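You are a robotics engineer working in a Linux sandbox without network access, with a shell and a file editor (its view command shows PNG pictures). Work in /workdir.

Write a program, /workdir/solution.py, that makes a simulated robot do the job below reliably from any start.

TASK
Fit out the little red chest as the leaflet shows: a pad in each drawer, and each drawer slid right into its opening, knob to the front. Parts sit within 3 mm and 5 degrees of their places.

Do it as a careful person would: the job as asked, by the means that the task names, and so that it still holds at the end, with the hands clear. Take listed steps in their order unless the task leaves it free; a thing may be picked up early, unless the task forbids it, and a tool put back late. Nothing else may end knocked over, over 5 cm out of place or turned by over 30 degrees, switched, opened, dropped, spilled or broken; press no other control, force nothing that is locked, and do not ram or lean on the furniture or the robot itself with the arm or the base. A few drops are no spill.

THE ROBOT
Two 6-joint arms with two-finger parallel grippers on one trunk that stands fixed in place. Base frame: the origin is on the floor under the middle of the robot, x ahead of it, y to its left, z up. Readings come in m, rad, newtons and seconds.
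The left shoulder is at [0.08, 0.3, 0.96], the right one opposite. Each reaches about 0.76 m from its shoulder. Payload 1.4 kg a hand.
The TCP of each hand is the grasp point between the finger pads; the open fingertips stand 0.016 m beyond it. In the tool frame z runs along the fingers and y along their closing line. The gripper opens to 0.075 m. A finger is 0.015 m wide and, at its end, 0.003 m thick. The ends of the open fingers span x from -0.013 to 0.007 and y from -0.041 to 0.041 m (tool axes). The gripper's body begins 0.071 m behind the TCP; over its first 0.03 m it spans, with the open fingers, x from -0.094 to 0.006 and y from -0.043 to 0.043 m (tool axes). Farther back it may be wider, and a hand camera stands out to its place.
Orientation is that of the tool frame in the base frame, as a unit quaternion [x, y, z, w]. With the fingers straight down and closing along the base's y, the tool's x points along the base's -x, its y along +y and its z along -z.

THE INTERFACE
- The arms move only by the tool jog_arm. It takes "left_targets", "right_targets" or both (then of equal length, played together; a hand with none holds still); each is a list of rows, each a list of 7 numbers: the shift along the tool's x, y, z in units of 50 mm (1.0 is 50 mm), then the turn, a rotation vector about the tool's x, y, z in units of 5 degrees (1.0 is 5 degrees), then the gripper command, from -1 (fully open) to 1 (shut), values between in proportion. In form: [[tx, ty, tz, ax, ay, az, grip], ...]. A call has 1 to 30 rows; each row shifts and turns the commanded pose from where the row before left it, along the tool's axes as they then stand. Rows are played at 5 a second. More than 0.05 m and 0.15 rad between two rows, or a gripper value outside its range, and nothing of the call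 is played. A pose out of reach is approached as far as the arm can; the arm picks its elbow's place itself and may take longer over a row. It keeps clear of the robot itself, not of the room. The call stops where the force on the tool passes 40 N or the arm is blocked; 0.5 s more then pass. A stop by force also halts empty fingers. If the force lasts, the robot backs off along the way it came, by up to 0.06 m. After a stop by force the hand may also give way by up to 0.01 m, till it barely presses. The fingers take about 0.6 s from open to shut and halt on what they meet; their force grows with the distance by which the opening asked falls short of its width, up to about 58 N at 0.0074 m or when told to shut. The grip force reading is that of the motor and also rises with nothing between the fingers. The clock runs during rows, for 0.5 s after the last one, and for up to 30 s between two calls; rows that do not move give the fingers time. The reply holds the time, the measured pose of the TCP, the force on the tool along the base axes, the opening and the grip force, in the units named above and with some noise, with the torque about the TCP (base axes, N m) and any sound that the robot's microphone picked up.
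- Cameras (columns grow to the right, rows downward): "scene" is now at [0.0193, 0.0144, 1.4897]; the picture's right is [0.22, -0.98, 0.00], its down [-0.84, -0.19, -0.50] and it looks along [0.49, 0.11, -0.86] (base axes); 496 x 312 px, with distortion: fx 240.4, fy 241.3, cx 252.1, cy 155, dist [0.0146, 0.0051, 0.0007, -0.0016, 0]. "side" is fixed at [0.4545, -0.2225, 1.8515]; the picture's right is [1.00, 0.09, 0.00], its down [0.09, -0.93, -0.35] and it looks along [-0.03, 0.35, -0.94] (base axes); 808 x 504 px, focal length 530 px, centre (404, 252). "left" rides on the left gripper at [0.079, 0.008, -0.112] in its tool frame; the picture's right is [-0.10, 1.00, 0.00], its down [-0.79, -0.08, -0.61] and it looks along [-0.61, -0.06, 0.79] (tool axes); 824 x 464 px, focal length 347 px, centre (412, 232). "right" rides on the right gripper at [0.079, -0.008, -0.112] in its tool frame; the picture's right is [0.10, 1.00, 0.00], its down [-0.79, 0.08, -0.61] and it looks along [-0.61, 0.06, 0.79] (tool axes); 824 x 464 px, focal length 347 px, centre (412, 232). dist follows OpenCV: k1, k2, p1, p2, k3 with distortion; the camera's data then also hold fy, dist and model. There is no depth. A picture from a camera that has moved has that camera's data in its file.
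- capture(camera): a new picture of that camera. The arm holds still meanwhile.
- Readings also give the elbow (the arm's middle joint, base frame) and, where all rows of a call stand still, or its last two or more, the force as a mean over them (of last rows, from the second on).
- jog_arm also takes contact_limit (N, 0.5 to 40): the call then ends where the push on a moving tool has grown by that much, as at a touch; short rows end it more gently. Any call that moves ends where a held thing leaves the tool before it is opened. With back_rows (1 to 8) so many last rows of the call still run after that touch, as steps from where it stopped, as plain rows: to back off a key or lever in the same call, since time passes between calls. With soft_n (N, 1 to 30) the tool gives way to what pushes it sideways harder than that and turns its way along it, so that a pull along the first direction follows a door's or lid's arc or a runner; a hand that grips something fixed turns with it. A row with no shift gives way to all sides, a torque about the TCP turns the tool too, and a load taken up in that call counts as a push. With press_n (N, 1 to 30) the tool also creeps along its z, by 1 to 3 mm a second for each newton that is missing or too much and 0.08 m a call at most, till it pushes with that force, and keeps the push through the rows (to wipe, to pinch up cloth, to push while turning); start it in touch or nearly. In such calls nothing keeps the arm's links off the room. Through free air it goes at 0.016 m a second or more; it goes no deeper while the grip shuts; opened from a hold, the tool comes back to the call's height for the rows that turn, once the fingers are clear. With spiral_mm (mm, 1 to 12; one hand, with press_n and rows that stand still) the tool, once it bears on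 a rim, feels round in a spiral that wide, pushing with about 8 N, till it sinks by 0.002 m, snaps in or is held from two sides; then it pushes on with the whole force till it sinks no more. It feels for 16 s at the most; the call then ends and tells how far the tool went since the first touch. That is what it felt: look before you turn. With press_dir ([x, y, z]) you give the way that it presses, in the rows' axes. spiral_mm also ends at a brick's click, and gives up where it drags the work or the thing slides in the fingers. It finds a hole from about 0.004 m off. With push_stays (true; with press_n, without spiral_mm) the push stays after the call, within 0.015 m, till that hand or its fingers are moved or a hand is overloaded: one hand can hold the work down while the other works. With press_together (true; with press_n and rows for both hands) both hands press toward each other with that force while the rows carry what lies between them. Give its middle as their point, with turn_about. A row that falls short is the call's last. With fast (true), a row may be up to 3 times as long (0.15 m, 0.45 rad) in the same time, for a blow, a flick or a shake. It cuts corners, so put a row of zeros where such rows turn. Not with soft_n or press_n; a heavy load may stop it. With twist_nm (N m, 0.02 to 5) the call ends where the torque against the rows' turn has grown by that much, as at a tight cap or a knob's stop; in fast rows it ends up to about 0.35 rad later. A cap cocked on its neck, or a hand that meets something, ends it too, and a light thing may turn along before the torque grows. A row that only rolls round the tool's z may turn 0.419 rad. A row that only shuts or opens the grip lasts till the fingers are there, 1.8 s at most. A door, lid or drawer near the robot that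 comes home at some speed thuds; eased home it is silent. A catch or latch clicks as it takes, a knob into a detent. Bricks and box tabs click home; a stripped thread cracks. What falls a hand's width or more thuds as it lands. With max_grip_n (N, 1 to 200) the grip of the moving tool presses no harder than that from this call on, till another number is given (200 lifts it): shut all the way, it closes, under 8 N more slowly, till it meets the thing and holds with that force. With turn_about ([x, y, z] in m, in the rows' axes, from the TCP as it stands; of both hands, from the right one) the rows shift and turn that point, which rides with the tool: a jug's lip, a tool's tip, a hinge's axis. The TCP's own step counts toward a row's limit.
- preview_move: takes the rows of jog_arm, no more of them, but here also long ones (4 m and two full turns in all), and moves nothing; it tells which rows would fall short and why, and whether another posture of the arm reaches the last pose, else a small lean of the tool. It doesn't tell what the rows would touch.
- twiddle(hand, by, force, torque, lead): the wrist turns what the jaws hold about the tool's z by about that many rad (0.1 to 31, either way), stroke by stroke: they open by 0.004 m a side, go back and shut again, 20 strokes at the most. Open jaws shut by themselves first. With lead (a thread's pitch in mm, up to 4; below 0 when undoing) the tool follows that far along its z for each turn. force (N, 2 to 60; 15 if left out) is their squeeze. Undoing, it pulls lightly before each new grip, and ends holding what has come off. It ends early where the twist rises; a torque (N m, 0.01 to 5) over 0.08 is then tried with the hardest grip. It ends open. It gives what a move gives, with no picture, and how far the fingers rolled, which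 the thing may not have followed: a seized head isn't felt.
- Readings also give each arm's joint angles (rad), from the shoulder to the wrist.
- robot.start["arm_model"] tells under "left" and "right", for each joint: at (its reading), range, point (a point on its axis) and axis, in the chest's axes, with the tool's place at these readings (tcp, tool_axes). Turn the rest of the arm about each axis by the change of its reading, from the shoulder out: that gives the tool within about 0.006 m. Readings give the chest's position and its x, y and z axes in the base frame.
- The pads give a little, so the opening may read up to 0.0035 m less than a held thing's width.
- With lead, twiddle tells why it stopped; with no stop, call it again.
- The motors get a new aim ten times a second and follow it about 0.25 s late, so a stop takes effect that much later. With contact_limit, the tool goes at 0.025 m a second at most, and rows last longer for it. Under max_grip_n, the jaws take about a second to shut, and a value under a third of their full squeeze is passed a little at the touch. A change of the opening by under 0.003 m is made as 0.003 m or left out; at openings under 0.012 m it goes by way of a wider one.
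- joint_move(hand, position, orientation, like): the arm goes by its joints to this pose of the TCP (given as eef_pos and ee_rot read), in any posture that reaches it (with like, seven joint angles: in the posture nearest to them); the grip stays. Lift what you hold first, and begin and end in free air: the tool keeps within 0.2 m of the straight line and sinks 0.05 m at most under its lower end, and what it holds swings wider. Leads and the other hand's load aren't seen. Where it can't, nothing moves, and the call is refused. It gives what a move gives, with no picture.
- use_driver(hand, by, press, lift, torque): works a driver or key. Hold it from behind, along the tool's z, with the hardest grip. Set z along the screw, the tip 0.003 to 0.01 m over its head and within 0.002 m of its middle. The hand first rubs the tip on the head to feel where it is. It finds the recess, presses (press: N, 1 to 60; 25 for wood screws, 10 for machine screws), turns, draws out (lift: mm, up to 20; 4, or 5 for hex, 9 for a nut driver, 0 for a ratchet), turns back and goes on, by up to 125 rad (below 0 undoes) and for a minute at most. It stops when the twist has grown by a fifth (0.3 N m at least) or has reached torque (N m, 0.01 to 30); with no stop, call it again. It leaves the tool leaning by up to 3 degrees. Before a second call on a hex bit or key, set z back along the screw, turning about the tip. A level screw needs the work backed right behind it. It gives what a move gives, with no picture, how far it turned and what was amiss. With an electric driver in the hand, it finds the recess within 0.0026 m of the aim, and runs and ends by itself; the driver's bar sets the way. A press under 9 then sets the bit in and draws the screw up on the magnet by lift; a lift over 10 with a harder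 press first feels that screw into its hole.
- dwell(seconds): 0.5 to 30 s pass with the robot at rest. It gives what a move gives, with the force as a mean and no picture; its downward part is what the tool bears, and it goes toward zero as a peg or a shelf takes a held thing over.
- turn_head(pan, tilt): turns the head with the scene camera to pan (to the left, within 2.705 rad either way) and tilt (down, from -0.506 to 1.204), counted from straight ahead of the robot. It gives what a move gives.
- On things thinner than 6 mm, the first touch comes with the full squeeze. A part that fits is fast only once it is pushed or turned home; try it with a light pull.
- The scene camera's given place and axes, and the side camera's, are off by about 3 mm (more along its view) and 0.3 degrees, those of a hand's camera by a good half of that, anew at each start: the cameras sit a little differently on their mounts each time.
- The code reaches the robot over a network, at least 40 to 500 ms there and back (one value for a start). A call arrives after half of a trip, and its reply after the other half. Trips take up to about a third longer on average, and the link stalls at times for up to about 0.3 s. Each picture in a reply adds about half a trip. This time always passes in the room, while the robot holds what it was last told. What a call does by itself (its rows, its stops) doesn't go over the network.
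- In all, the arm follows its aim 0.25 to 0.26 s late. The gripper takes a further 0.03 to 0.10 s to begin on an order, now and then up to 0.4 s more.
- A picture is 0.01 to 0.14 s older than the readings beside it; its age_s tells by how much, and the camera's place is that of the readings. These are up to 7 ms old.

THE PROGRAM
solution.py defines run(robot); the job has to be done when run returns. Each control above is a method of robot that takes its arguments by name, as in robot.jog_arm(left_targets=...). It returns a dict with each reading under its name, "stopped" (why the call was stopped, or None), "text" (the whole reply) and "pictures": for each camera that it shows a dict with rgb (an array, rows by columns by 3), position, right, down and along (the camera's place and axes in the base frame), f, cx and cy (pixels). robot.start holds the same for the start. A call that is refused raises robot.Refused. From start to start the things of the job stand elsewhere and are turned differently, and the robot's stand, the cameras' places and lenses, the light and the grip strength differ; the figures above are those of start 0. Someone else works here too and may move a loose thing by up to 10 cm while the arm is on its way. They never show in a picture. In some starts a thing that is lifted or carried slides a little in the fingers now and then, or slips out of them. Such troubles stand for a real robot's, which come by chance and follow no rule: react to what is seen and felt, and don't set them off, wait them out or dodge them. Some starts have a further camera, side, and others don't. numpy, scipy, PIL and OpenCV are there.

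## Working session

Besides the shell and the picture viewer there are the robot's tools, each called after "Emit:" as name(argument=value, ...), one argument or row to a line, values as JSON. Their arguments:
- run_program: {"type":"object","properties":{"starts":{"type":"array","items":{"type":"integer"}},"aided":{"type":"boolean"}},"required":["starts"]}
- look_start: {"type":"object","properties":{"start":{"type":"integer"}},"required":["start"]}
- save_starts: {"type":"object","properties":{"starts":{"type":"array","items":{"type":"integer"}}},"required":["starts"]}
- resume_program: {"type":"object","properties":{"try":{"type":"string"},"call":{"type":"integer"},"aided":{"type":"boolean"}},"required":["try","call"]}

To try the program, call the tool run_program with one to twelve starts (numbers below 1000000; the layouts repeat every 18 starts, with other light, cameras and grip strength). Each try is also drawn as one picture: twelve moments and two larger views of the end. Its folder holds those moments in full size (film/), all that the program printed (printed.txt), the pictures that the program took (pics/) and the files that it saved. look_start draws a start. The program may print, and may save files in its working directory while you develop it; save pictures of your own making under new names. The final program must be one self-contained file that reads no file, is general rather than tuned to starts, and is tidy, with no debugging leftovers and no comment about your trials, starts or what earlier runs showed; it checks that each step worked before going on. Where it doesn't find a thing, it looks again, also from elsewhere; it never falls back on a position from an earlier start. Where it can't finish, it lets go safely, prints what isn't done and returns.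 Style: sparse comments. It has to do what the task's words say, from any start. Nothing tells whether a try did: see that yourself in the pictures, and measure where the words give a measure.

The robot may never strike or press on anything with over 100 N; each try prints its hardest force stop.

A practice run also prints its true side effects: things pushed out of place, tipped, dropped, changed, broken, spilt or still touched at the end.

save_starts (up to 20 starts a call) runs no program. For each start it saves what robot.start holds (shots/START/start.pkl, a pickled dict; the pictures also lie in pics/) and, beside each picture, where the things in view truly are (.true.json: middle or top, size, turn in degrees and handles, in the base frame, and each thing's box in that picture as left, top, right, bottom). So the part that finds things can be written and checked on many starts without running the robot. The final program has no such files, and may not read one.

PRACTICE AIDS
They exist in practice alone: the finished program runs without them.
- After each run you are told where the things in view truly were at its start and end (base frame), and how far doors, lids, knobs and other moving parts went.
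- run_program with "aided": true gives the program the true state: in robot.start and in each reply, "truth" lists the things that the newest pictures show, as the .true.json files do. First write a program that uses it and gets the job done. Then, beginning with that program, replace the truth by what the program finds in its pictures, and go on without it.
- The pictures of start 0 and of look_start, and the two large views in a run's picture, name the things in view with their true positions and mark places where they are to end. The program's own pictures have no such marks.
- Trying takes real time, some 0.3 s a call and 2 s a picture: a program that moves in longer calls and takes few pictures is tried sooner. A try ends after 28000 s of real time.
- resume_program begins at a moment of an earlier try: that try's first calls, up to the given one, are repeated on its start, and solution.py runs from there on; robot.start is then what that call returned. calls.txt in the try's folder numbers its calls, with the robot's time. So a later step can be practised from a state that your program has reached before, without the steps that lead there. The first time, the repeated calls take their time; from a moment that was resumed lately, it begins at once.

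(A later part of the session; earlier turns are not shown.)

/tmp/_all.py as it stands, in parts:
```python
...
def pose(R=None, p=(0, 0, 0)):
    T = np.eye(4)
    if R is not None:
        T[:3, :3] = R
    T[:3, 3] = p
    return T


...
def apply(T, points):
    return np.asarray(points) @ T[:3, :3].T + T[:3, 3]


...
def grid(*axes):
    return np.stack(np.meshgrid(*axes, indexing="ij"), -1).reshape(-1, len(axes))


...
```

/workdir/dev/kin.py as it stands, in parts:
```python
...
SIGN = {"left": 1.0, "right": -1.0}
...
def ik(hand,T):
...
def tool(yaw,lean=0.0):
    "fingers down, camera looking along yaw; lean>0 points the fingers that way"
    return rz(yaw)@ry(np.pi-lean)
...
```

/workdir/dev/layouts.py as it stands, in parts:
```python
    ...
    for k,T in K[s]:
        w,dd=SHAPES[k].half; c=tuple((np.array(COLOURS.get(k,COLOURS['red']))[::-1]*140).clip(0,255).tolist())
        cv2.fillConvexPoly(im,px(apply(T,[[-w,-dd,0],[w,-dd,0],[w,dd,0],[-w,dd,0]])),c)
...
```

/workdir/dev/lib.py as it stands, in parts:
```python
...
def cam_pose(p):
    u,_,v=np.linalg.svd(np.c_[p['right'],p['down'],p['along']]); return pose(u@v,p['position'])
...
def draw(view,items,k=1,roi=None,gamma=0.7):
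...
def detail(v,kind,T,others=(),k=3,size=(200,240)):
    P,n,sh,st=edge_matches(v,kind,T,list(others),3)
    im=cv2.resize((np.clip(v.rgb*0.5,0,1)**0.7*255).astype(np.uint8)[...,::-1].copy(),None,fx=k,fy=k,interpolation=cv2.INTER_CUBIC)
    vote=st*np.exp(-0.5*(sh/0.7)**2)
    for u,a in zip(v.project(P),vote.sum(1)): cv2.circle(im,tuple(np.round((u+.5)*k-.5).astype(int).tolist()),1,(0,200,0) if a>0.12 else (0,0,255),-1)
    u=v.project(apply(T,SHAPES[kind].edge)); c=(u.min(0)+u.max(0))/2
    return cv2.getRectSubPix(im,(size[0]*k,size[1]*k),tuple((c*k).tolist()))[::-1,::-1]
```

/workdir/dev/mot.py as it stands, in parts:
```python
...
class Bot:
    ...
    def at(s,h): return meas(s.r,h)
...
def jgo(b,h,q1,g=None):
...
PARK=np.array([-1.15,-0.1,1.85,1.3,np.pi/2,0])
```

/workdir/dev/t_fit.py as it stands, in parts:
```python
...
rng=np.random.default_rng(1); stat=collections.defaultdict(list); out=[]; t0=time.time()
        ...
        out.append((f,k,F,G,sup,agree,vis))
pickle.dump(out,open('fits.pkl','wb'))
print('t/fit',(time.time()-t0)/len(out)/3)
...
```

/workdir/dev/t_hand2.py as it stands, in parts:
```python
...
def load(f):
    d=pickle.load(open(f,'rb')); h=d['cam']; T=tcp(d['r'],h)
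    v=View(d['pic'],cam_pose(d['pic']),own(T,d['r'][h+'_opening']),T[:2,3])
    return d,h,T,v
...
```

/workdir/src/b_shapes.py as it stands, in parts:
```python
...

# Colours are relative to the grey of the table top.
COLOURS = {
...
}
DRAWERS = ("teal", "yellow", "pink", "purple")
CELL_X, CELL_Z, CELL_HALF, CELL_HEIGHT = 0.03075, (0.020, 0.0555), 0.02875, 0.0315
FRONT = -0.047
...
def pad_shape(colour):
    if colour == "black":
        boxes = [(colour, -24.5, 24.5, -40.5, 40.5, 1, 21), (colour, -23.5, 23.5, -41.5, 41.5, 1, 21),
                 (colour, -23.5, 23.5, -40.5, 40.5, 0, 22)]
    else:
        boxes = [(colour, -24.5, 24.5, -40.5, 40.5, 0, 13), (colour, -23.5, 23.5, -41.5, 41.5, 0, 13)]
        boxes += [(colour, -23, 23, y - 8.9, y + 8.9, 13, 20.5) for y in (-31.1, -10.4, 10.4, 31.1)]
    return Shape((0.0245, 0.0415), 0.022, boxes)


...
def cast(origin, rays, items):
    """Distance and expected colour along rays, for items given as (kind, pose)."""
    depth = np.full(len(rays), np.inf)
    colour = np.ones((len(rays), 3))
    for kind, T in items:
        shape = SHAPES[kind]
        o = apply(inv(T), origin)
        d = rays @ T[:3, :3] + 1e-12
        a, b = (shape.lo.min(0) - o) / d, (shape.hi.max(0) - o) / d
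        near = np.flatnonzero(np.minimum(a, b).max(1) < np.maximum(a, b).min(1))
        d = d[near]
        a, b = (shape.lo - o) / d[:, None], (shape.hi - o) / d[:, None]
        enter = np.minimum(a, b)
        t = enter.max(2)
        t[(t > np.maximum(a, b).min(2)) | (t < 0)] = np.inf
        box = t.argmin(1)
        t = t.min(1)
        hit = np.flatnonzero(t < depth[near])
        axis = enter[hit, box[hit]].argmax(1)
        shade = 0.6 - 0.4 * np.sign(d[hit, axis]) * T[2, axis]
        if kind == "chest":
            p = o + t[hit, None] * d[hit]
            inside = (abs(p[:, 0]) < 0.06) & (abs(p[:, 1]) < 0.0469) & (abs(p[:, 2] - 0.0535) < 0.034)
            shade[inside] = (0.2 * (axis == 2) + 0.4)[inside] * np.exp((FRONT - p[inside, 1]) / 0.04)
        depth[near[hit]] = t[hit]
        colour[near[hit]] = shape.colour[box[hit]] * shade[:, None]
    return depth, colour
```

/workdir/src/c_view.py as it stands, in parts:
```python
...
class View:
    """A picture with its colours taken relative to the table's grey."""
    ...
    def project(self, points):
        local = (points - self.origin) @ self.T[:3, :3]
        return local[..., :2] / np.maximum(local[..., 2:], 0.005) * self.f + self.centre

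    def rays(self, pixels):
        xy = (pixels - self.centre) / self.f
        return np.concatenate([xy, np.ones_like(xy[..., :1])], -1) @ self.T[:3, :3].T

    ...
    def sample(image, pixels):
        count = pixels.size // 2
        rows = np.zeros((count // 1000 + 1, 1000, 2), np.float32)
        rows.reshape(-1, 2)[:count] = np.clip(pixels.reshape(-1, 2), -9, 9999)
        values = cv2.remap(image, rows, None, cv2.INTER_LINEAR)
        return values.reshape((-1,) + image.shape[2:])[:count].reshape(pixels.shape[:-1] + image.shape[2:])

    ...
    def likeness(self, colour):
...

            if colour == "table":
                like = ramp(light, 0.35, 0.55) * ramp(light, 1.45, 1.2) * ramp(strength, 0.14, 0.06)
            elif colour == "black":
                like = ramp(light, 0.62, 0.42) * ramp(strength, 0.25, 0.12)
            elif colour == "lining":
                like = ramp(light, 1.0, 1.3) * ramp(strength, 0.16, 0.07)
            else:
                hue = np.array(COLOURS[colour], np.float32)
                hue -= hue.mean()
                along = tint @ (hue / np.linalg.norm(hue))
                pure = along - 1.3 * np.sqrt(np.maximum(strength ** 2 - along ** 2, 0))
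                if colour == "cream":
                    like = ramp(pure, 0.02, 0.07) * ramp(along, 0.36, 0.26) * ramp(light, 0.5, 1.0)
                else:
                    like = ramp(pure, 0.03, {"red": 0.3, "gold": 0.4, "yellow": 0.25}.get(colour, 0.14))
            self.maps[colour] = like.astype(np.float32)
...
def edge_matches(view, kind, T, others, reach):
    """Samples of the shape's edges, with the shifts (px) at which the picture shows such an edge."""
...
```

```bash
cd /workdir/dev; cat > t_cal.py <<'EOF'
from t_hand2 import *
import collections
out=pickle.load(open('fits.pkl','rb')); np.set_printoptions(precision=2)
col=collections.defaultdict(list); res=collections.defaultdict(list); dz=collections.defaultdict(list)
last=None
for f,k,F,G,sup,agree,vis in out:
    if agree<1 or sup<0.45: continue
    if f!=last: d,h,T,v=load(f); last=f
    A=G@inv(F)@T; dz[k].append(np.r_[(inv(T)@A)[:3,3]*1000,(A[2,3]-T[2,3])*1000])
    u=v.project(apply(F,SHAPES[k].edge)); px=grid(np.arange(u[:,0].min(),u[:,0].max(),4),np.arange(u[:,1].min(),u[:,1].max(),4)); px=px[v.sample(v.open,px)>.99]
    dep,c=cast(v.origin,v.rays(px),[(k,F)]); o=v.sample(v.rgb,px); ok=np.isfinite(dep)
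    for name,C in COLOURS.items():
        sh=c/np.array(C); m=ok&(np.ptp(sh,axis=1)<1e-3)
        for lab,lo,hi in (('top',.9,1.1),('side',.5,.7),('in',0,.45)):
            mm=m&(sh[:,0]>lo)&(sh[:,0]<hi)
            if mm.sum()>8: col[name,lab].append(np.median(o[mm],0))
    P,n,sh,st=edge_matches(v,k,F,[],3); L=apply(inv(F),P)*1000
    E=SHAPES[k]; idx=np.linalg.norm(L[:,None]-E.edge*1000,axis=2).argmin(1)
    for l,al,s_,w_,p in zip(L,E.edge_along[idx],sh[:,0],st[:,0],P):
        ax=al.argmax(); key=np.round(l,1); key[ax]=999; key[0]=abs(key[0])
        if k!='chest': key[1]=abs(key[1])
        sign=np.sign(l+1e-9); sign[2]=1
        if k=='chest': sign[1]=1
        res[('drawer' if k in DRAWERS else k,tuple(key))].append((s_,w_,p,sign,ax,F,v))if False else None
        nn=n[np.flatnonzero((P==p).all(1))[0]]
        J=[(v.project(p+1e-4*F[:3,a]*sign[a])-v.project(p))@nn/0.1 for a in range(3) if a!=ax]
        res[('drawer' if k in DRAWERS else k,tuple(key.tolist()))].append((s_,w_,*J))
for key,a in sorted(col.items()): print(key,len(a),np.median(a,0),np.percentile(np.mean(a,1),[10,90]))
for k,a in dz.items(): print(k,np.mean(a,0),np.std(a,0))
for key,a in sorted(res.items()):
    a=np.array(a)
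    if len(a)<150: continue
    w=a[:,1]*(abs(a[:,0])<2); J=a[:,2:]
    print(key[0],key[1],len(a),'str %.2f'%a[:,1].mean(),np.linalg.solve((J.T*w)@J+np.eye(2)*w.sum()*.1+1e-6*np.eye(2),(J.T*w)@a[:,0]))
EOF
python3 t_cal.py
```

```text
('black', 'side') 45 [0.09 0.07 0.07] [0.04 0.15]
('black', 'top') 50 [0.32 0.31 0.33] [0.27 0.41]
('cream', 'side') 56 [0.84 0.77 0.66] [0.63 0.91]
('cream', 'top') 56 [1.52 1.45 1.3 ] [1.3  1.61]
('gold', 'side') 44 [0.62 0.47 0.06] [0.29 0.49]
('gold', 'top') 77 [0.97 0.72 0.24] [0.45 1.18]
('lining', 'side') 91 [1.16 1.13 1.1 ] [0.98 1.38]
('lining', 'top') 86 [1.47 1.45 1.45] [1.26 1.65]
('pink', 'side') 19 [0.84 0.5  0.58] [0.5  0.79]
('pink', 'top') 21 [1.72 1.31 1.46] [1.31 1.69]
('purple', 'side') 19 [0.63 0.5  0.68] [0.46 0.81]
('purple', 'top') 21 [1.4  1.27 1.58] [1.27 1.54]
('red', 'in') 13 [0.09 0.   0.  ] [0.01 0.04]
('red', 'side') 26 [0.36 0.03 0.06] [0.12 0.19]
('red', 'top') 26 [0.94 0.58 0.6 ] [0.55 0.85]
('teal', 'side') 18 [0.28 0.68 0.58] [0.41 0.71]
('teal', 'top') 18 [0.9  1.43 1.33] [1.16 1.31]
('yellow', 'side') 31 [0.79 0.7  0.26] [0.44 0.79]
('yellow', 'top') 31 [1.6  1.52 1.04] [1.21 1.57]
black [ 2.44 -0.38 -4.56  3.26] [3.32 3.98 3.39 3.71]
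yellow [ 0.94 -0.76  1.23 -1.64] [3.55 3.48 2.85 3.14]
cream [ 0.52 -0.67 -0.6   0.29] [2.7  3.64 3.77 3.46]
chest [ 1.21 -0.58 -1.64  0.91] [2.94 3.2  2.61 3.  ]
teal [-0.66 -0.41  0.98 -0.87] [3.91 2.88 3.91 2.85]
pink [ 0.03 -1.61  0.4  -0.27] [3.48 3.31 2.46 2.  ]
purple [-0.8  -0.34  1.9  -1.69] [2.96 3.58 2.77 2.53]
black (23.5, 999.0, 22.0) 367 str 0.71 [ 0.08 -0.07]
black (24.5, 40.5, 999.0) 305 str 0.34 [-0.05 -0.05]
black (24.5, 999.0, 1.0) 434 str 0.27 [-0.07 -0.11]
black (24.5, 999.0, 21.0) 1471 str 0.64 [-0.01 -0.03]
black (999.0, 40.5, 21.0) 286 str 0.29 [-0.33  0.12]
black (999.0, 40.5, 22.0) 494 str 0.64 [-0.05  0.04]
black (999.0, 41.5, 1.0) 323 str 0.17 [0.27 0.1 ]
black (999.0, 41.5, 21.0) 393 str 0.54 [0.02 0.  ]
chest (2.0, -47.0, 999.0) 406 str 0.40 [ 0.13 -0.1 ]
chest (53.8, 999.0, 91.1) 300 str 0.21 [-0.08 -0.04]
chest (55.2, 999.0, 91.1) 378 str 0.22 [0.05 0.05]
chest (59.5, -47.0, 999.0) 259 str 0.41 [0.33 0.3 ]
chest (60.5, 999.0, 0.0) 204 str 0.26 [0.02 0.03]
chest (63.5, -47.0, 999.0) 299 str 0.51 [0.02 0.06]
chest (63.5, 47.0, 999.0) 239 str 0.45 [-0.    0.03]
chest (63.5, 999.0, 16.0) 260 str 0.39 [-0.02  0.14]
chest (63.5, 999.0, 91.0) 672 str 0.19 [ 0.03 -0.23]
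chest (999.0, -47.0, 16.0) 432 str 0.37 [0.01 0.01]
chest (999.0, -47.0, 51.5) 369 str 0.48 [-0.12 -0.06]
chest (999.0, -47.0, 87.0) 325 str 0.49 [-0.02  0.03]
chest (999.0, -47.0, 91.0) 661 str 0.19 [-0.   -0.12]
chest (999.0, -44.0, 0.0) 390 str 0.16 [0.05 0.04]
chest (999.0, 44.0, 0.0) 303 str 0.24 [-0.05  0.03]
chest (999.0, 47.0, 16.0) 346 str 0.35 [-0.02 -0.06]
chest (999.0, 47.0, 91.0) 648 str 0.16 [ 0.15 -0.1 ]
cream (23.0, 999.0, 13.0) 354 str 0.31 [-0.15 -0.23]
cream (23.0, 999.0, 20.5) 1260 str 0.60 [ 0.12 -0.2 ]
cream (24.5, 999.0, 0.0) 614 str 0.34 [-0.   -0.09]
cream (24.5, 999.0, 13.0) 1083 str 0.55 [-0.02  0.3 ]
cream (999.0, 1.5, 20.5) 1140 str 0.62 [-0.1  -0.01]
cream (999.0, 19.3, 20.5) 1098 str 0.63 [ 0.1  -0.12]
cream (999.0, 22.2, 20.5) 1034 str 0.61 [-0.12  0.03]
cream (999.0, 40.0, 13.0) 274 str 0.24 [-0.01  0.29]
cream (999.0, 40.0, 20.5) 1034 str 0.56 [ 0.18 -0.2 ]
cream (999.0, 41.5, 0.0) 375 str 0.29 [-0.02  0.22]
cream (999.0, 41.5, 13.0) 287 str 0.40 [-0.09  0.69]
drawer (25.0, 999.0, 3.0) 2363 str 0.20 [ 0.12 -0.21]
drawer (25.0, 999.0, 29.9) 1796 str 0.42 [0.07 0.06]
drawer (25.1, 999.0, 29.9) 1798 str 0.41 [-0.    0.04]
drawer (25.1, 999.0, 30.0) 3637 str 0.41 [-0.02 -0.04]
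drawer (28.0, 45.0, 999.0) 1025 str 0.45 [-0.09 -0.02]
drawer (28.0, 999.0, 0.0) 755 str 0.23 [-0.08  0.08]
drawer (28.0, 999.0, 30.0) 3755 str 0.56 [ 0.04 -0.02]
drawer (999.0, 42.0, 3.0) 867 str 0.33 [-0.05  0.05]
drawer (999.0, 42.0, 29.9) 486 str 0.46 [0.04 0.02]
drawer (999.0, 42.1, 29.9) 511 str 0.38 [-0.03  0.05]
drawer (999.0, 42.1, 30.0) 2236 str 0.40 [-0.04 -0.08]
drawer (999.0, 45.0, 0.0) 655 str 0.19 [-0.07  0.35]
drawer (999.0, 45.0, 30.0) 2304 str 0.51 [ 0.03 -0.01]
```

```bash
cd /workdir/dev; cat > t_cal2.py <<'EOF'
from t_hand2 import *
import collections
out=pickle.load(open('fits.pkl','rb')); np.set_printoptions(precision=2)
byf=collections.defaultdict(list)
for o in out:
    if o[5]==1 and o[4]>0.45: byf[o[0]].append(o)
D=collections.defaultdict(list)
for f,L in byf.items():
    ref=[o for o in L if o[1] in DRAWERS]
    if not ref or len(L)<2: continue
    r=max(ref,key=lambda o:o[4]*o[6]); d,h,T,v=load(f)
    E=r[2]@inv(r[3])
    for o in L:
        if o is r: continue
        P=E@o[3]; F,sup,sd=fit(v,o[1],P,spread=(.008,.008,.008,.01,.01,.03))
        c=np.array([0,0,SHAPES[o[1]].height]); 
        D['drawer' if o[1] in DRAWERS else o[1]].append(100*(np.linalg.norm(apply(F,c)-v.origin)/np.linalg.norm(apply(P,c)-v.origin)-1))
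for k,a in D.items(): print(k,len(a),np.percentile(a,[10,25,50,75,90]))
EOF
python3 t_cal2.py
cat > t1.py <<'EOF'
from t_hand2 import *
out=[o for o in pickle.load(open('fits.pkl','rb')) if o[1]=='black' and o[4]>0.6 and 'brooch' in o[0] and o[6]>0.99]
ims=[]
for f,k,F,*_ in out[::5][:3]:
    d,h,T,v=load(f); v.rgb=v.rgb; im=detail(v,k,F,k=4,size=(150,170)); ims.append((255*(im/255.)**0.6).astype(np.uint8))
cv2.imwrite('a.png',np.hstack(ims))
EOF
python3 t1.py
```

```text
black 12 [1.29 1.88 2.29 2.58 2.73]
drawer 20 [-0.54 -0.32 -0.03  0.11  0.42]
cream 17 [-0.74 -0.27  0.32  0.68  1.54]
chest 6 [-0.53  0.05  0.4   0.7   0.79]
```

View /workdir/dev/a.png

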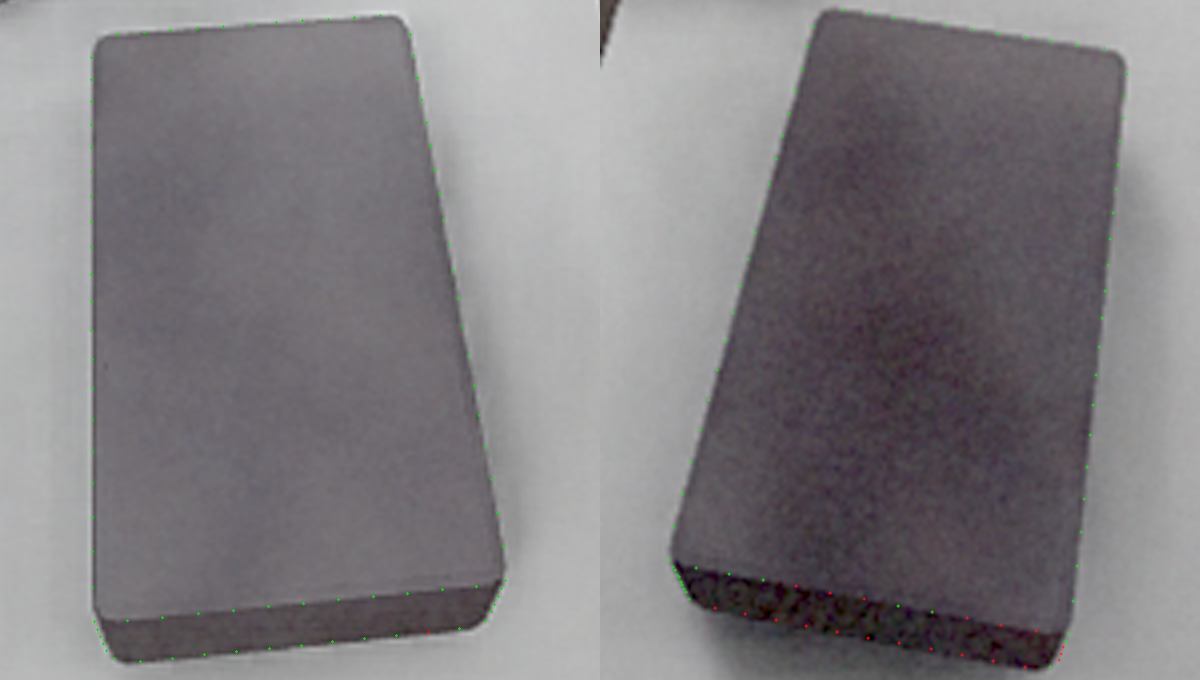

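```bash
cd /workdir; python3 - <<'EOF'
s=open('src/b_shapes.py').read()
a=s.index('# Colours are'); b=s.index('DRAWERS =')
s=s[:a]+'''# Colours of top and side faces, relative to the grey of the table top.
COLOURS = {
    "red": ((0.94, 0.56, 0.59), (0.36, 0.03, 0.06)), "gold": ((1.5, 1.2, 0.55), (0.62, 0.47, 0.06)),
    "teal": ((0.9, 1.43, 1.33), (0.28, 0.68, 0.58)), "yellow": ((1.6, 1.52, 1.04), (0.79, 0.7, 0.26)),
    "pink": ((1.72, 1.31, 1.46), (0.84, 0.5, 0.58)), "purple": ((1.4, 1.27, 1.58), (0.63, 0.5, 0.68)),
    "cream": ((1.52, 1.45, 1.3), (0.84, 0.77, 0.66)), "black": ((0.32, 0.31, 0.33), (0.09, 0.08, 0.08)),
    "lining": ((1.35, 1.33, 1.33), (1.16, 1.13, 1.1)),
}
'''+s[b:]
s=s.replace('''[(colour, -24.5, 24.5, -40.5, 40.5, 1, 21), (colour, -23.5, 23.5, -41.5, 41.5, 1, 21),
                 (colour, -23.5, 23.5, -40.5, 40.5, 0, 22)]''','''[(colour, -24.2, 24.2, -39.4, 39.4, 1.6, 20.2), (colour, -22.6, 22.6, -41, 41, 1.6, 20.2),
                 (colour, -22.6, 22.6, -39.4, 39.4, 0, 21.8)]''')
a=s.index('        shade = 0.6'); 
s=s[:a]+'''        lit = np.clip(-np.sign(d[hit, axis]) * T[2, axis], 0, 1)[:, None] ** 2
        shade = np.ones(len(hit))
        if kind == "chest":
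            p = o + t[hit, None] * d[hit]
            inside = (abs(p[:, 0]) < 0.06) & (abs(p[:, 1]) < 0.0469) & (abs(p[:, 2] - 0.0535) < 0.034)
            shade[inside] = (0.6 + 0.2 * lit[inside, 0]) * np.exp((FRONT - p[inside, 1]) / 0.04)
            lit[inside] = 0
        top, side = shape.colour[box[hit]].transpose(1, 0, 2)
        depth[near[hit]] = t[hit]
        colour[near[hit]] = (lit * top + (1 - lit) * side) * shade[:, None]
    return depth, colour
'''
open('src/b_shapes.py','w').write(s)
s=open('src/c_view.py').read()
s=s.replace("hue = np.array(COLOURS[colour], np.float32)","hue = np.mean(COLOURS[colour], 0).astype(np.float32)")
open('src/c_view.py','w').write(s)
EOF
cd dev; sed -i "s/np.array(COLOURS.get(k,COLOURS\['red'\]))/np.array(COLOURS.get(k,COLOURS['red'])[0])/" layouts.py; python3 t_fit.py; python3 t_cal2.py
cat > ../solution.py <<'EOF'
import sys
sys.path.insert(0,'/workdir/dev')
from mot import *
def run(robot):
    b=Bot(robot); log=[]; rng=np.random.default_rng(0)
    for h in SIGN: jgo(b,h,PARK)
    for h in SIGN:
        s=SIGN[h]
        for p,yaw,lean in (((0.3,0.3*s,0.89),0,0),((0.45,0.1*s,0.89),-0.9*s,0.5),((0.58,0.35*s,0.89),0,0.5)):
            T=pose(tool(yaw,lean),p); q0=ik(h,T)
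            b.r=robot.joint_move(hand=h,position=list(p),orientation=Rot.from_matrix(T[:3,:3]).as_quat().tolist(),like=np.insert(q0,2,0).tolist()); b.cmd[h]=T
            log.append((h,1,q0,np.delete(b.r[h+'_joint angles'],2),ik(h,b.at(h)),b.r['clock'],b.r['text'] if len(log)<1 else ''))
            q=q0.copy()
            for i in range(22):
                q=q0+np.clip(q-q0+rng.normal(size=6)*(0.012 if i%4 else 0.04),-0.05,0.05); jgo(b,h,q)
                log.append((h,0,q,np.delete(b.r[h+'_joint angles'],2),ik(h,b.at(h)),b.r['clock'],b.r['text'] if len(log)<2 else ''))
        jgo(b,h,PARK)
    pickle.dump(log,open('log.pkl','wb'))
EOF
```

```text
t/fit 0.050696511949811666
black 86 mean [0.57 0.81 2.2  7.09 1.65 1.18] p10 [0.26 0.33] p90 [ 3.83 12.08  2.78  1.7 ]
yellow 42 mean [0.69 0.9  2.83 6.15 0.82 0.5 ] p10 [0.5  0.67] p90 [ 4.45 10.65  1.79  0.89]
cream 86 mean [0.7  0.84 2.67 6.17 1.5  0.84] p10 [0.58 0.33] p90 [ 4.14 10.84  2.71  1.19]
chest 53 mean [0.62 0.82 2.71 8.03 0.69 0.44] p10 [0.47 0.33] p90 [ 4.44 14.32  0.94  0.9 ]
teal 22 mean [0.72 0.92 2.53 6.9  0.54 0.44] p10 [0.71 0.7 ] p90 [ 4.69 11.64  0.89  0.48]
pink 31 mean [0.73 0.88 2.48 5.91 0.57 0.43] p10 [0.65 0.33] p90 [4.27 8.31 0.91 0.61]
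purple 30 mean [0.73 0.87 3.17 6.85 0.6  0.44] p10 [0.66 0.33] p90 [ 4.47 12.49  1.13  0.73]
black 14 [-0.21 -0.    0.4   0.52  0.83]
drawer 22 [-0.55 -0.25  0.07  0.26  0.39]
cream 16 [-0.69 -0.03  0.39  1.22  1.47]
chest 11 [-1.06  0.12  0.53  0.92  1.05]
```

Emit:
run_program(
  starts=[13,16,17],
  aided=true,
)

```text
start 13: the program ran to its end; ended at 120 s after 142 calls; force stops 0; side effects: none; picture: runs/008_start13/film.png
truly, at the start (base frame, m): drawer chest case middle [0.547, 0.065, 0.785], turned -98.0 degrees; card drawer middle [0.442, -0.248, 0.755], turned -92.0 degrees; brooch pad middle [0.529, 0.199, 0.751], turned 84.0 degrees; card drawer middle [0.37, 0.176, 0.755], turned -90.0 degrees; brooch pad middle [0.578, -0.286, 0.751], turned -64.0 degrees; card drawer middle [0.375, -0.101, 0.755], turned -142.0 degrees; ring pad middle [0.55, 0.339, 0.751], turned -70.0 degrees; card drawer middle [0.403, 0.303, 0.755], turned 48.0 degrees; ring pad middle [0.503, -0.094, 0.751], turned -104.0 degrees; movement cover middle [0.485, -0.45, 0.756], turned 0.0 degrees; parts rest middle [0.51, -0.45, 0.747], turned 0.0 degrees
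truly, at the end (base frame, m): drawer chest case middle [0.547, 0.065, 0.785], turned -98.0 degrees; card drawer middle [0.442, -0.248, 0.755], turned -92.0 degrees; brooch pad middle [0.529, 0.199, 0.751], turned 84.0 degrees; card drawer middle [0.37, 0.176, 0.755], turned -90.0 degrees; brooch pad middle [0.578, -0.286, 0.751], turned -64.0 degrees; card drawer middle [0.375, -0.101, 0.755], turned -142.0 degrees; ring pad middle [0.55, 0.339, 0.751], turned -70.0 degrees; card drawer middle [0.403, 0.303, 0.755], turned 48.0 degrees; ring pad middle [0.503, -0.094, 0.751], turned -104.0 degrees; movement cover middle [0.485, -0.45, 0.756], turned 0.0 degrees; long divider middle [0.505, -0.54, 0.761], turned 0.0 degrees; short divider middle [0.505, -0.585, 0.761], turned 0.0 degrees; parts rest middle [0.51, -0.45, 0.747], turned 0.0 degrees; divider rack middle [0.505, -0.585, 0.748], turned -90.0 degrees; short divider middle [0.505, -0.63, 0.761], turned 0.0 degrees

start 16: the program ran to its end; ended at 147 s after 142 calls; force stops 0; side effects: none; picture: runs/008_start16/film.png
truly, at the start (base frame, m): drawer chest case middle [0.543, -0.002, 0.785], turned -79.0 degrees; card drawer middle [0.393, -0.301, 0.755], turned -61.0 degrees; brooch pad middle [0.496, 0.193, 0.751], turned 93.0 degrees; card drawer middle [0.285, 0.114, 0.755], turned -85.0 degrees; brooch pad middle [0.577, -0.312, 0.751], turned -81.0 degrees; card drawer middle [0.295, -0.104, 0.755], turned -84.0 degrees; ring pad middle [0.571, 0.272, 0.751], turned -85.0 degrees; card drawer middle [0.298, 0.198, 0.755], turned -83.0 degrees; ring pad middle [0.529, -0.144, 0.751], turned -87.0 degrees
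truly, at the end (base frame, m): drawer chest case middle [0.6, 0.065, 0.785], turned -81.0 degrees; card drawer middle [0.393, -0.301, 0.755], turned -61.0 degrees; brooch pad middle [0.496, 0.193, 0.751], turned 93.0 degrees; card drawer middle [0.285, 0.114, 0.755], turned -85.0 degrees; brooch pad middle [0.577, -0.312, 0.751], turned -81.0 degrees; card drawer middle [0.295, -0.104, 0.755], turned -84.0 degrees; ring pad middle [0.571, 0.272, 0.751], turned -85.0 degrees; card drawer middle [0.298, 0.198, 0.755], turned -83.0 degrees; ring pad middle [0.529, -0.144, 0.751], turned -87.0 degrees; movement cover middle [0.435, -0.5, 0.756], turned 0.0 degrees; long divider middle [0.455, -0.59, 0.761], turned 0.0 degrees; parts rest middle [0.46, -0.5, 0.747], turned 0.0 degrees; short divider middle [0.455, -0.635, 0.761], turned 0.0 degrees; divider rack middle [0.455, -0.635, 0.748], turned -90.0 degrees; short divider middle [0.455, -0.68, 0.761], turned 0.0 degrees; wing knob middle [0.505, -0.5, 0.759], turned -90.0 degrees

start 17: the program ran to its end; ended at 131 s after 142 calls; force stops 0; side effects: none; picture: runs/008_start17/film.png
truly, at the start (base frame, m): drawer chest case middle [0.385, -0.261, 0.785], turned -80.0 degrees; card drawer middle [0.398, -0.568, 0.755], turned -85.0 degrees; brooch pad middle [0.529, -0.177, 0.751], turned -73.0 degrees; card drawer middle [0.364, -0.142, 0.755], turned -88.0 degrees; brooch pad middle [0.557, -0.553, 0.751], turned -96.0 degrees; card drawer middle [0.349, -0.419, 0.755], turned -73.0 degrees; ring pad middle [0.668, -0.026, 0.751], turned -91.0 degrees; card drawer middle [0.383, 0.032, 0.755], turned -110.0 degrees; ring pad middle [0.549, -0.366, 0.751], turned -61.0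 degrees
truly, at the end (base frame, m): drawer chest case middle [0.385, -0.261, 0.785], turned -80.0 degrees; card drawer middle [0.398, -0.568, 0.755], turned -85.0 degrees; brooch pad middle [0.529, -0.177, 0.751], turned -73.0 degrees; card drawer middle [0.364, -0.142, 0.755], turned -88.0 degrees; brooch pad middle [0.557, -0.553, 0.751], turned -96.0 degrees; card drawer middle [0.349, -0.419, 0.755], turned -73.0 degrees; ring pad middle [0.668, -0.026, 0.751], turned -91.0 degrees; card drawer middle [0.383, 0.032, 0.755], turned -110.0 degrees; ring pad middle [0.549, -0.366, 0.751], turned -61.0 degrees
```

```bash
cd /workdir/dev; cat > t_fric.py <<'EOF'
import pickle,numpy as np
np.set_printoptions(precision=1,suppress=True,linewidth=170)
from scipy.optimize import least_squares
for s in (13,16,17):
    L=pickle.load(open(f'../runs/008_start{s}/log.pkl','rb'))
    if s==13: print(L[0][6][:900]); print(L[1][6][:300]); print('ik-vs-read',np.std([l[3]-l[4] for l in L],0)*1000)
    for g in range(6):
        G=L[g*23:g*23+23]; C=np.array([l[2] for l in G]); M=np.array([l[4] for l in G]); out=[]
        for j in range(6):
            def sim(x):
                pred=[np.clip(M[i-1,j],C[i,j]+x[0]-x[1],C[i,j]+x[0]+x[1]) for i in range(1,23)]
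                return (np.array(pred)-M[1:,j])*1000
            r=least_squares(sim,[np.mean(M[:,j]-C[:,j]),0.004]); out.append((*r.x*1000,np.std(r.fun)))
        out=np.array(out).T
        print(s,G[0][0][0],'first',(M[0]-C[0])*1000,'sag',out[0],'band',out[1],'rms',out[2])
EOF
python3 t_fric.py
```

```text
clock: 6.8
left_eef_pos: [0.3017, 0.2994, 0.8924]
left_ee_rot: [0.003, 1.0, -0.004, 0.005]
left_force: [0.3, 0.6, 1.7]
left_torque: [-0.06, 0.03, -0.08]
left_opening: 0.075
left_finger_force: 0.0
left_joint angles: [-0.002, 0.103, 0.0, 2.07, 0.956, 1.562, -0.009]
left_elbow: [0.1069, 0.3002, 1.2231]
right_eef_pos: [0.151, -0.5037, 0.9953]
right_ee_rot: [0.543, 0.838, -0.024, 0.033]
right_force: [1.3, -1.4, 1.6]
right_torque: [0.0, 0.01, -0.04]
right_opening: 0.075
right_finger_force: 0.1
right_joint angles: [-1.148, -0.093, 0.0, 1.843, 1.311, 1.574, 0.002]
right_elbow: [0.058, -0.2959, 1.2231]
chest position: [-0.0002, -0.0, 0.9599]
chest axes: [[1.0, -0.0001, 0.0], [0.0001, 1.0, 0.0], [0.0, 0.0, 1.0]]
head pan, tilt: [0.077, 1.021]
clock: 7.6
left_eef_pos: [0.2918, 0.2965, 0.8879]
left_ee_rot: [-0.004, 1.0, -0.009, -0.009]
left_force: [2.5, 1.0, 1.3]
left_torque: [0.01, 0.02, -0.07]
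left_opening: 0.075
left_finger_force: 0.1
left_joint angles: [0.0, 0.101, 0.0, 2.096, 0.963, 1.553, 0.01]
left_elbow: [0.1069, 0.3002, 1.2231]
ri
ik-vs-read [0.8 1.1 2.  1.8 1.1 1.1]
13 l first [-1.6 -6.5 -4.7  1.3 -8.  -7.6] sag [ 0.4  2.3 -2.4  2.4  0.5  2.4] band [3.3 7.7 4.5 4.2 4.9 4.3] rms [2.2 2.4 2.6 1.9 1.8 2.1]
13 l first [  2.7 -13.2   5.3  -1.6   5.6   7.5] sag [-0.6  2.4  1.   0.5  1.2 -1.8] band [ 3.  13.6  7.7  6.1  5.4  4.9] rms [1.5 2.1 3.7 4.  2.6 2.1]
13 l first [ -7.4 -11.5   8.6  -4.9   2.5  -3.7] sag [ 0.6  4.1 -0.  -0.   0.4 -0.3] band [ 3.8 18.5  8.3  1.5  4.9  3.8] rms [1.1 2.7 6.4 4.4 2.7 1.2]
13 r first [-1.6 -9.2 -4.5 -0.3 -1.9 10.4] sag [-0.1 -1.1  2.8 -0.   0.5 -0.1] band [3.3 7.5 6.5 3.2 3.6 4.3] rms [3.  1.8 3.1 2.8 2.  2.8]
13 r first [  3.5 -14.    6.2  -7.7   4.7   3.6] sag [ 1.4 -0.7  3.4  0.8  1.6  1.8] band [2.6 7.1 4.7 3.9 3.8 3.7] rms [2.  1.7 5.3 3.9 2.3 2.9]
13 r first [ -8.9 -18.9  14.4 -23.9  -0.2  -3.9] sag [-0.3  0.6  3.7 -1.4  0.2  0.8] band [ 3.4 15.   5.6  2.9  3.3  3.8] rms [1.5 3.3 4.5 3.7 3.  2. ]
16 l first [-1.1 -9.2 -5.8  1.  -4.1 -9.1] sag [ 0.3  2.3  1.1  1.5  1.8 -1.3] band [3.6 9.  5.1 3.8 4.6 2.2] rms [1.8 2.7 2.5 2.4 1.6 2.5]
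16 l first [ 0.2 -9.8  5.5 -0.4  5.3 -0.1] sag [-1.4  0.8  2.3 -1.2 -0.5 -0.2] band [ 3.2 12.   5.9  5.   3.3  3.7] rms [1.6 2.4 3.6 3.6 1.9 2.4]
16 l first [ -8.9 -12.2  10.   -7.5   1.6  -4.9] sag [ 0.9  0.9  4.2 -1.7 -0.7  0.8] band [ 3.2 14.4  5.7  4.8  5.   3.7] rms [1.  2.2 4.7 4.2 1.6 1.7]
16 r first [-4.7 -8.6 -4.7 -2.7 -4.  -0.7] sag [-0.2 -0.4  0.8 -0.  -0.4 -0.9] band [3.7 7.2 5.7 2.4 4.9 3.7] rms [2.2 2.2 2.  1.9 2.5 2.9]
16 r first [  0.  -10.    6.6  -3.7   0.5   5.8] sag [-1.8  1.4  2.5  0.2 -0.3 -0. ] band [ 3.2 10.6  7.5  5.2  4.2  3.1] rms [2.1 1.4 3.7 2.9 2.4 1.8]
16 r first [-10.9 -15.8  13.8 -13.4  -2.9  -9.8] sag [-0.7  1.5  3.7 -1.7  0.5 -1.1] band [ 4.1 14.9  3.3  2.5  5.2  3.2] rms [1.2 1.9 4.9 4.  2.3 1.6]
17 l first [-3.1 -5.3 -9.   2.2 -5.9 12.9] sag [-0.6  1.1  3.4  0.2 -0.1  0.1] band [4.2 9.5 7.5 2.6 4.2 5.5] rms [2.9 2.4 2.7 2.8 2.  2.7]
17 l first [  1.5 -10.    3.   -0.6   7.3   7.6] sag [-0.5  3.   0.7  1.2  0.9 -0.1] band [ 4.  14.1  4.4  3.9  3.   4.5] rms [2.4 2.4 4.7 3.3 2.1 2.2]
17 l first [-10.6 -16.5   9.  -18.2  -3.3  -6.9] sag [ 0.5  2.5 -1.5  2.1 -1.4  0.5] band [ 3.4 12.3  7.7  2.5  4.6  6.2] rms [1.6 2.7 5.3 5.9 2.3 1.8]
17 r first [ 0.9 -8.6 -5.7  0.3 -4.1 -9. ] sag [-0.4  5.2  2.2 -1.1 -0.4 -1.2] band [2.8 8.6 8.3 3.  5.5 5.2] rms [2.3 2.3 2.3 1.9 2.1 3.9]
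17 r first [  2.2 -10.3   7.9  -0.6   6.8   4.1] sag [0.5 2.  2.3 0.1 0.9 0.5] band [ 2.8 11.5  6.6  3.7  5.   3.5] rms [2.  1.6 3.8 3.3 2.5 2.7]
17 r first [ -8.1 -11.4   8.7  -2.7  -1.   -1.5] sag [-2.2  2.9  7.9 -0.  -0.4 -0.8] band [ 4.3 10.9 12.5  5.7  5.9  4.2] rms [1.6 4.7 8.2 5.7 2.3 2.6]
```

```bash
cd /workdir/dev; cat > t1.py <<'EOF'
from lib import *
ims=[]
for s in (4,10):
    d=pickle.load(open(glob.glob(f'../runs/00[67]_start{s}/shot01.pkl')[0],'rb'))
    v=View(d['pic'],cam_pose(d['pic']),[],(0.45,0)); im=draw(v,[],2)
    for x in (0.1,0.125,0.15,0.175):
        u=v.project(grid([x],np.arange(-.5,.51,.05),[0.89]))
        for p in u: cv2.circle(im,tuple(((p+.5)*2).astype(int).tolist()),2,(0,255,0),-1)
    ims.append(im); print(v.origin,v.f)
cv2.imwrite('a.png',np.hstack(ims))
EOF
python3 t1.py; ls ../runs/008_start13/film ../runs/005_start7/film
```

```text
[0.02 0.   1.49] [199.7 200.4]
[0.02 0.   1.49] [247.7 248.6]
../runs/005_start7/film:
00_0s.png
01_6s.png
02_6s.png
03_12s.png
04_19s.png
05_24s.png
06_24s.png
07_29s.png
08_35s.png
09_40s.png
10_40s.png
11_41s.png

../runs/008_start13/film:
00_0s.png
01_11s.png
02_21s.png
03_32s.png
04_43s.png
05_54s.png
06_69s.png
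07_80s.png
08_91s.png
09_102s.png
10_113s.png
11_120s.png
```

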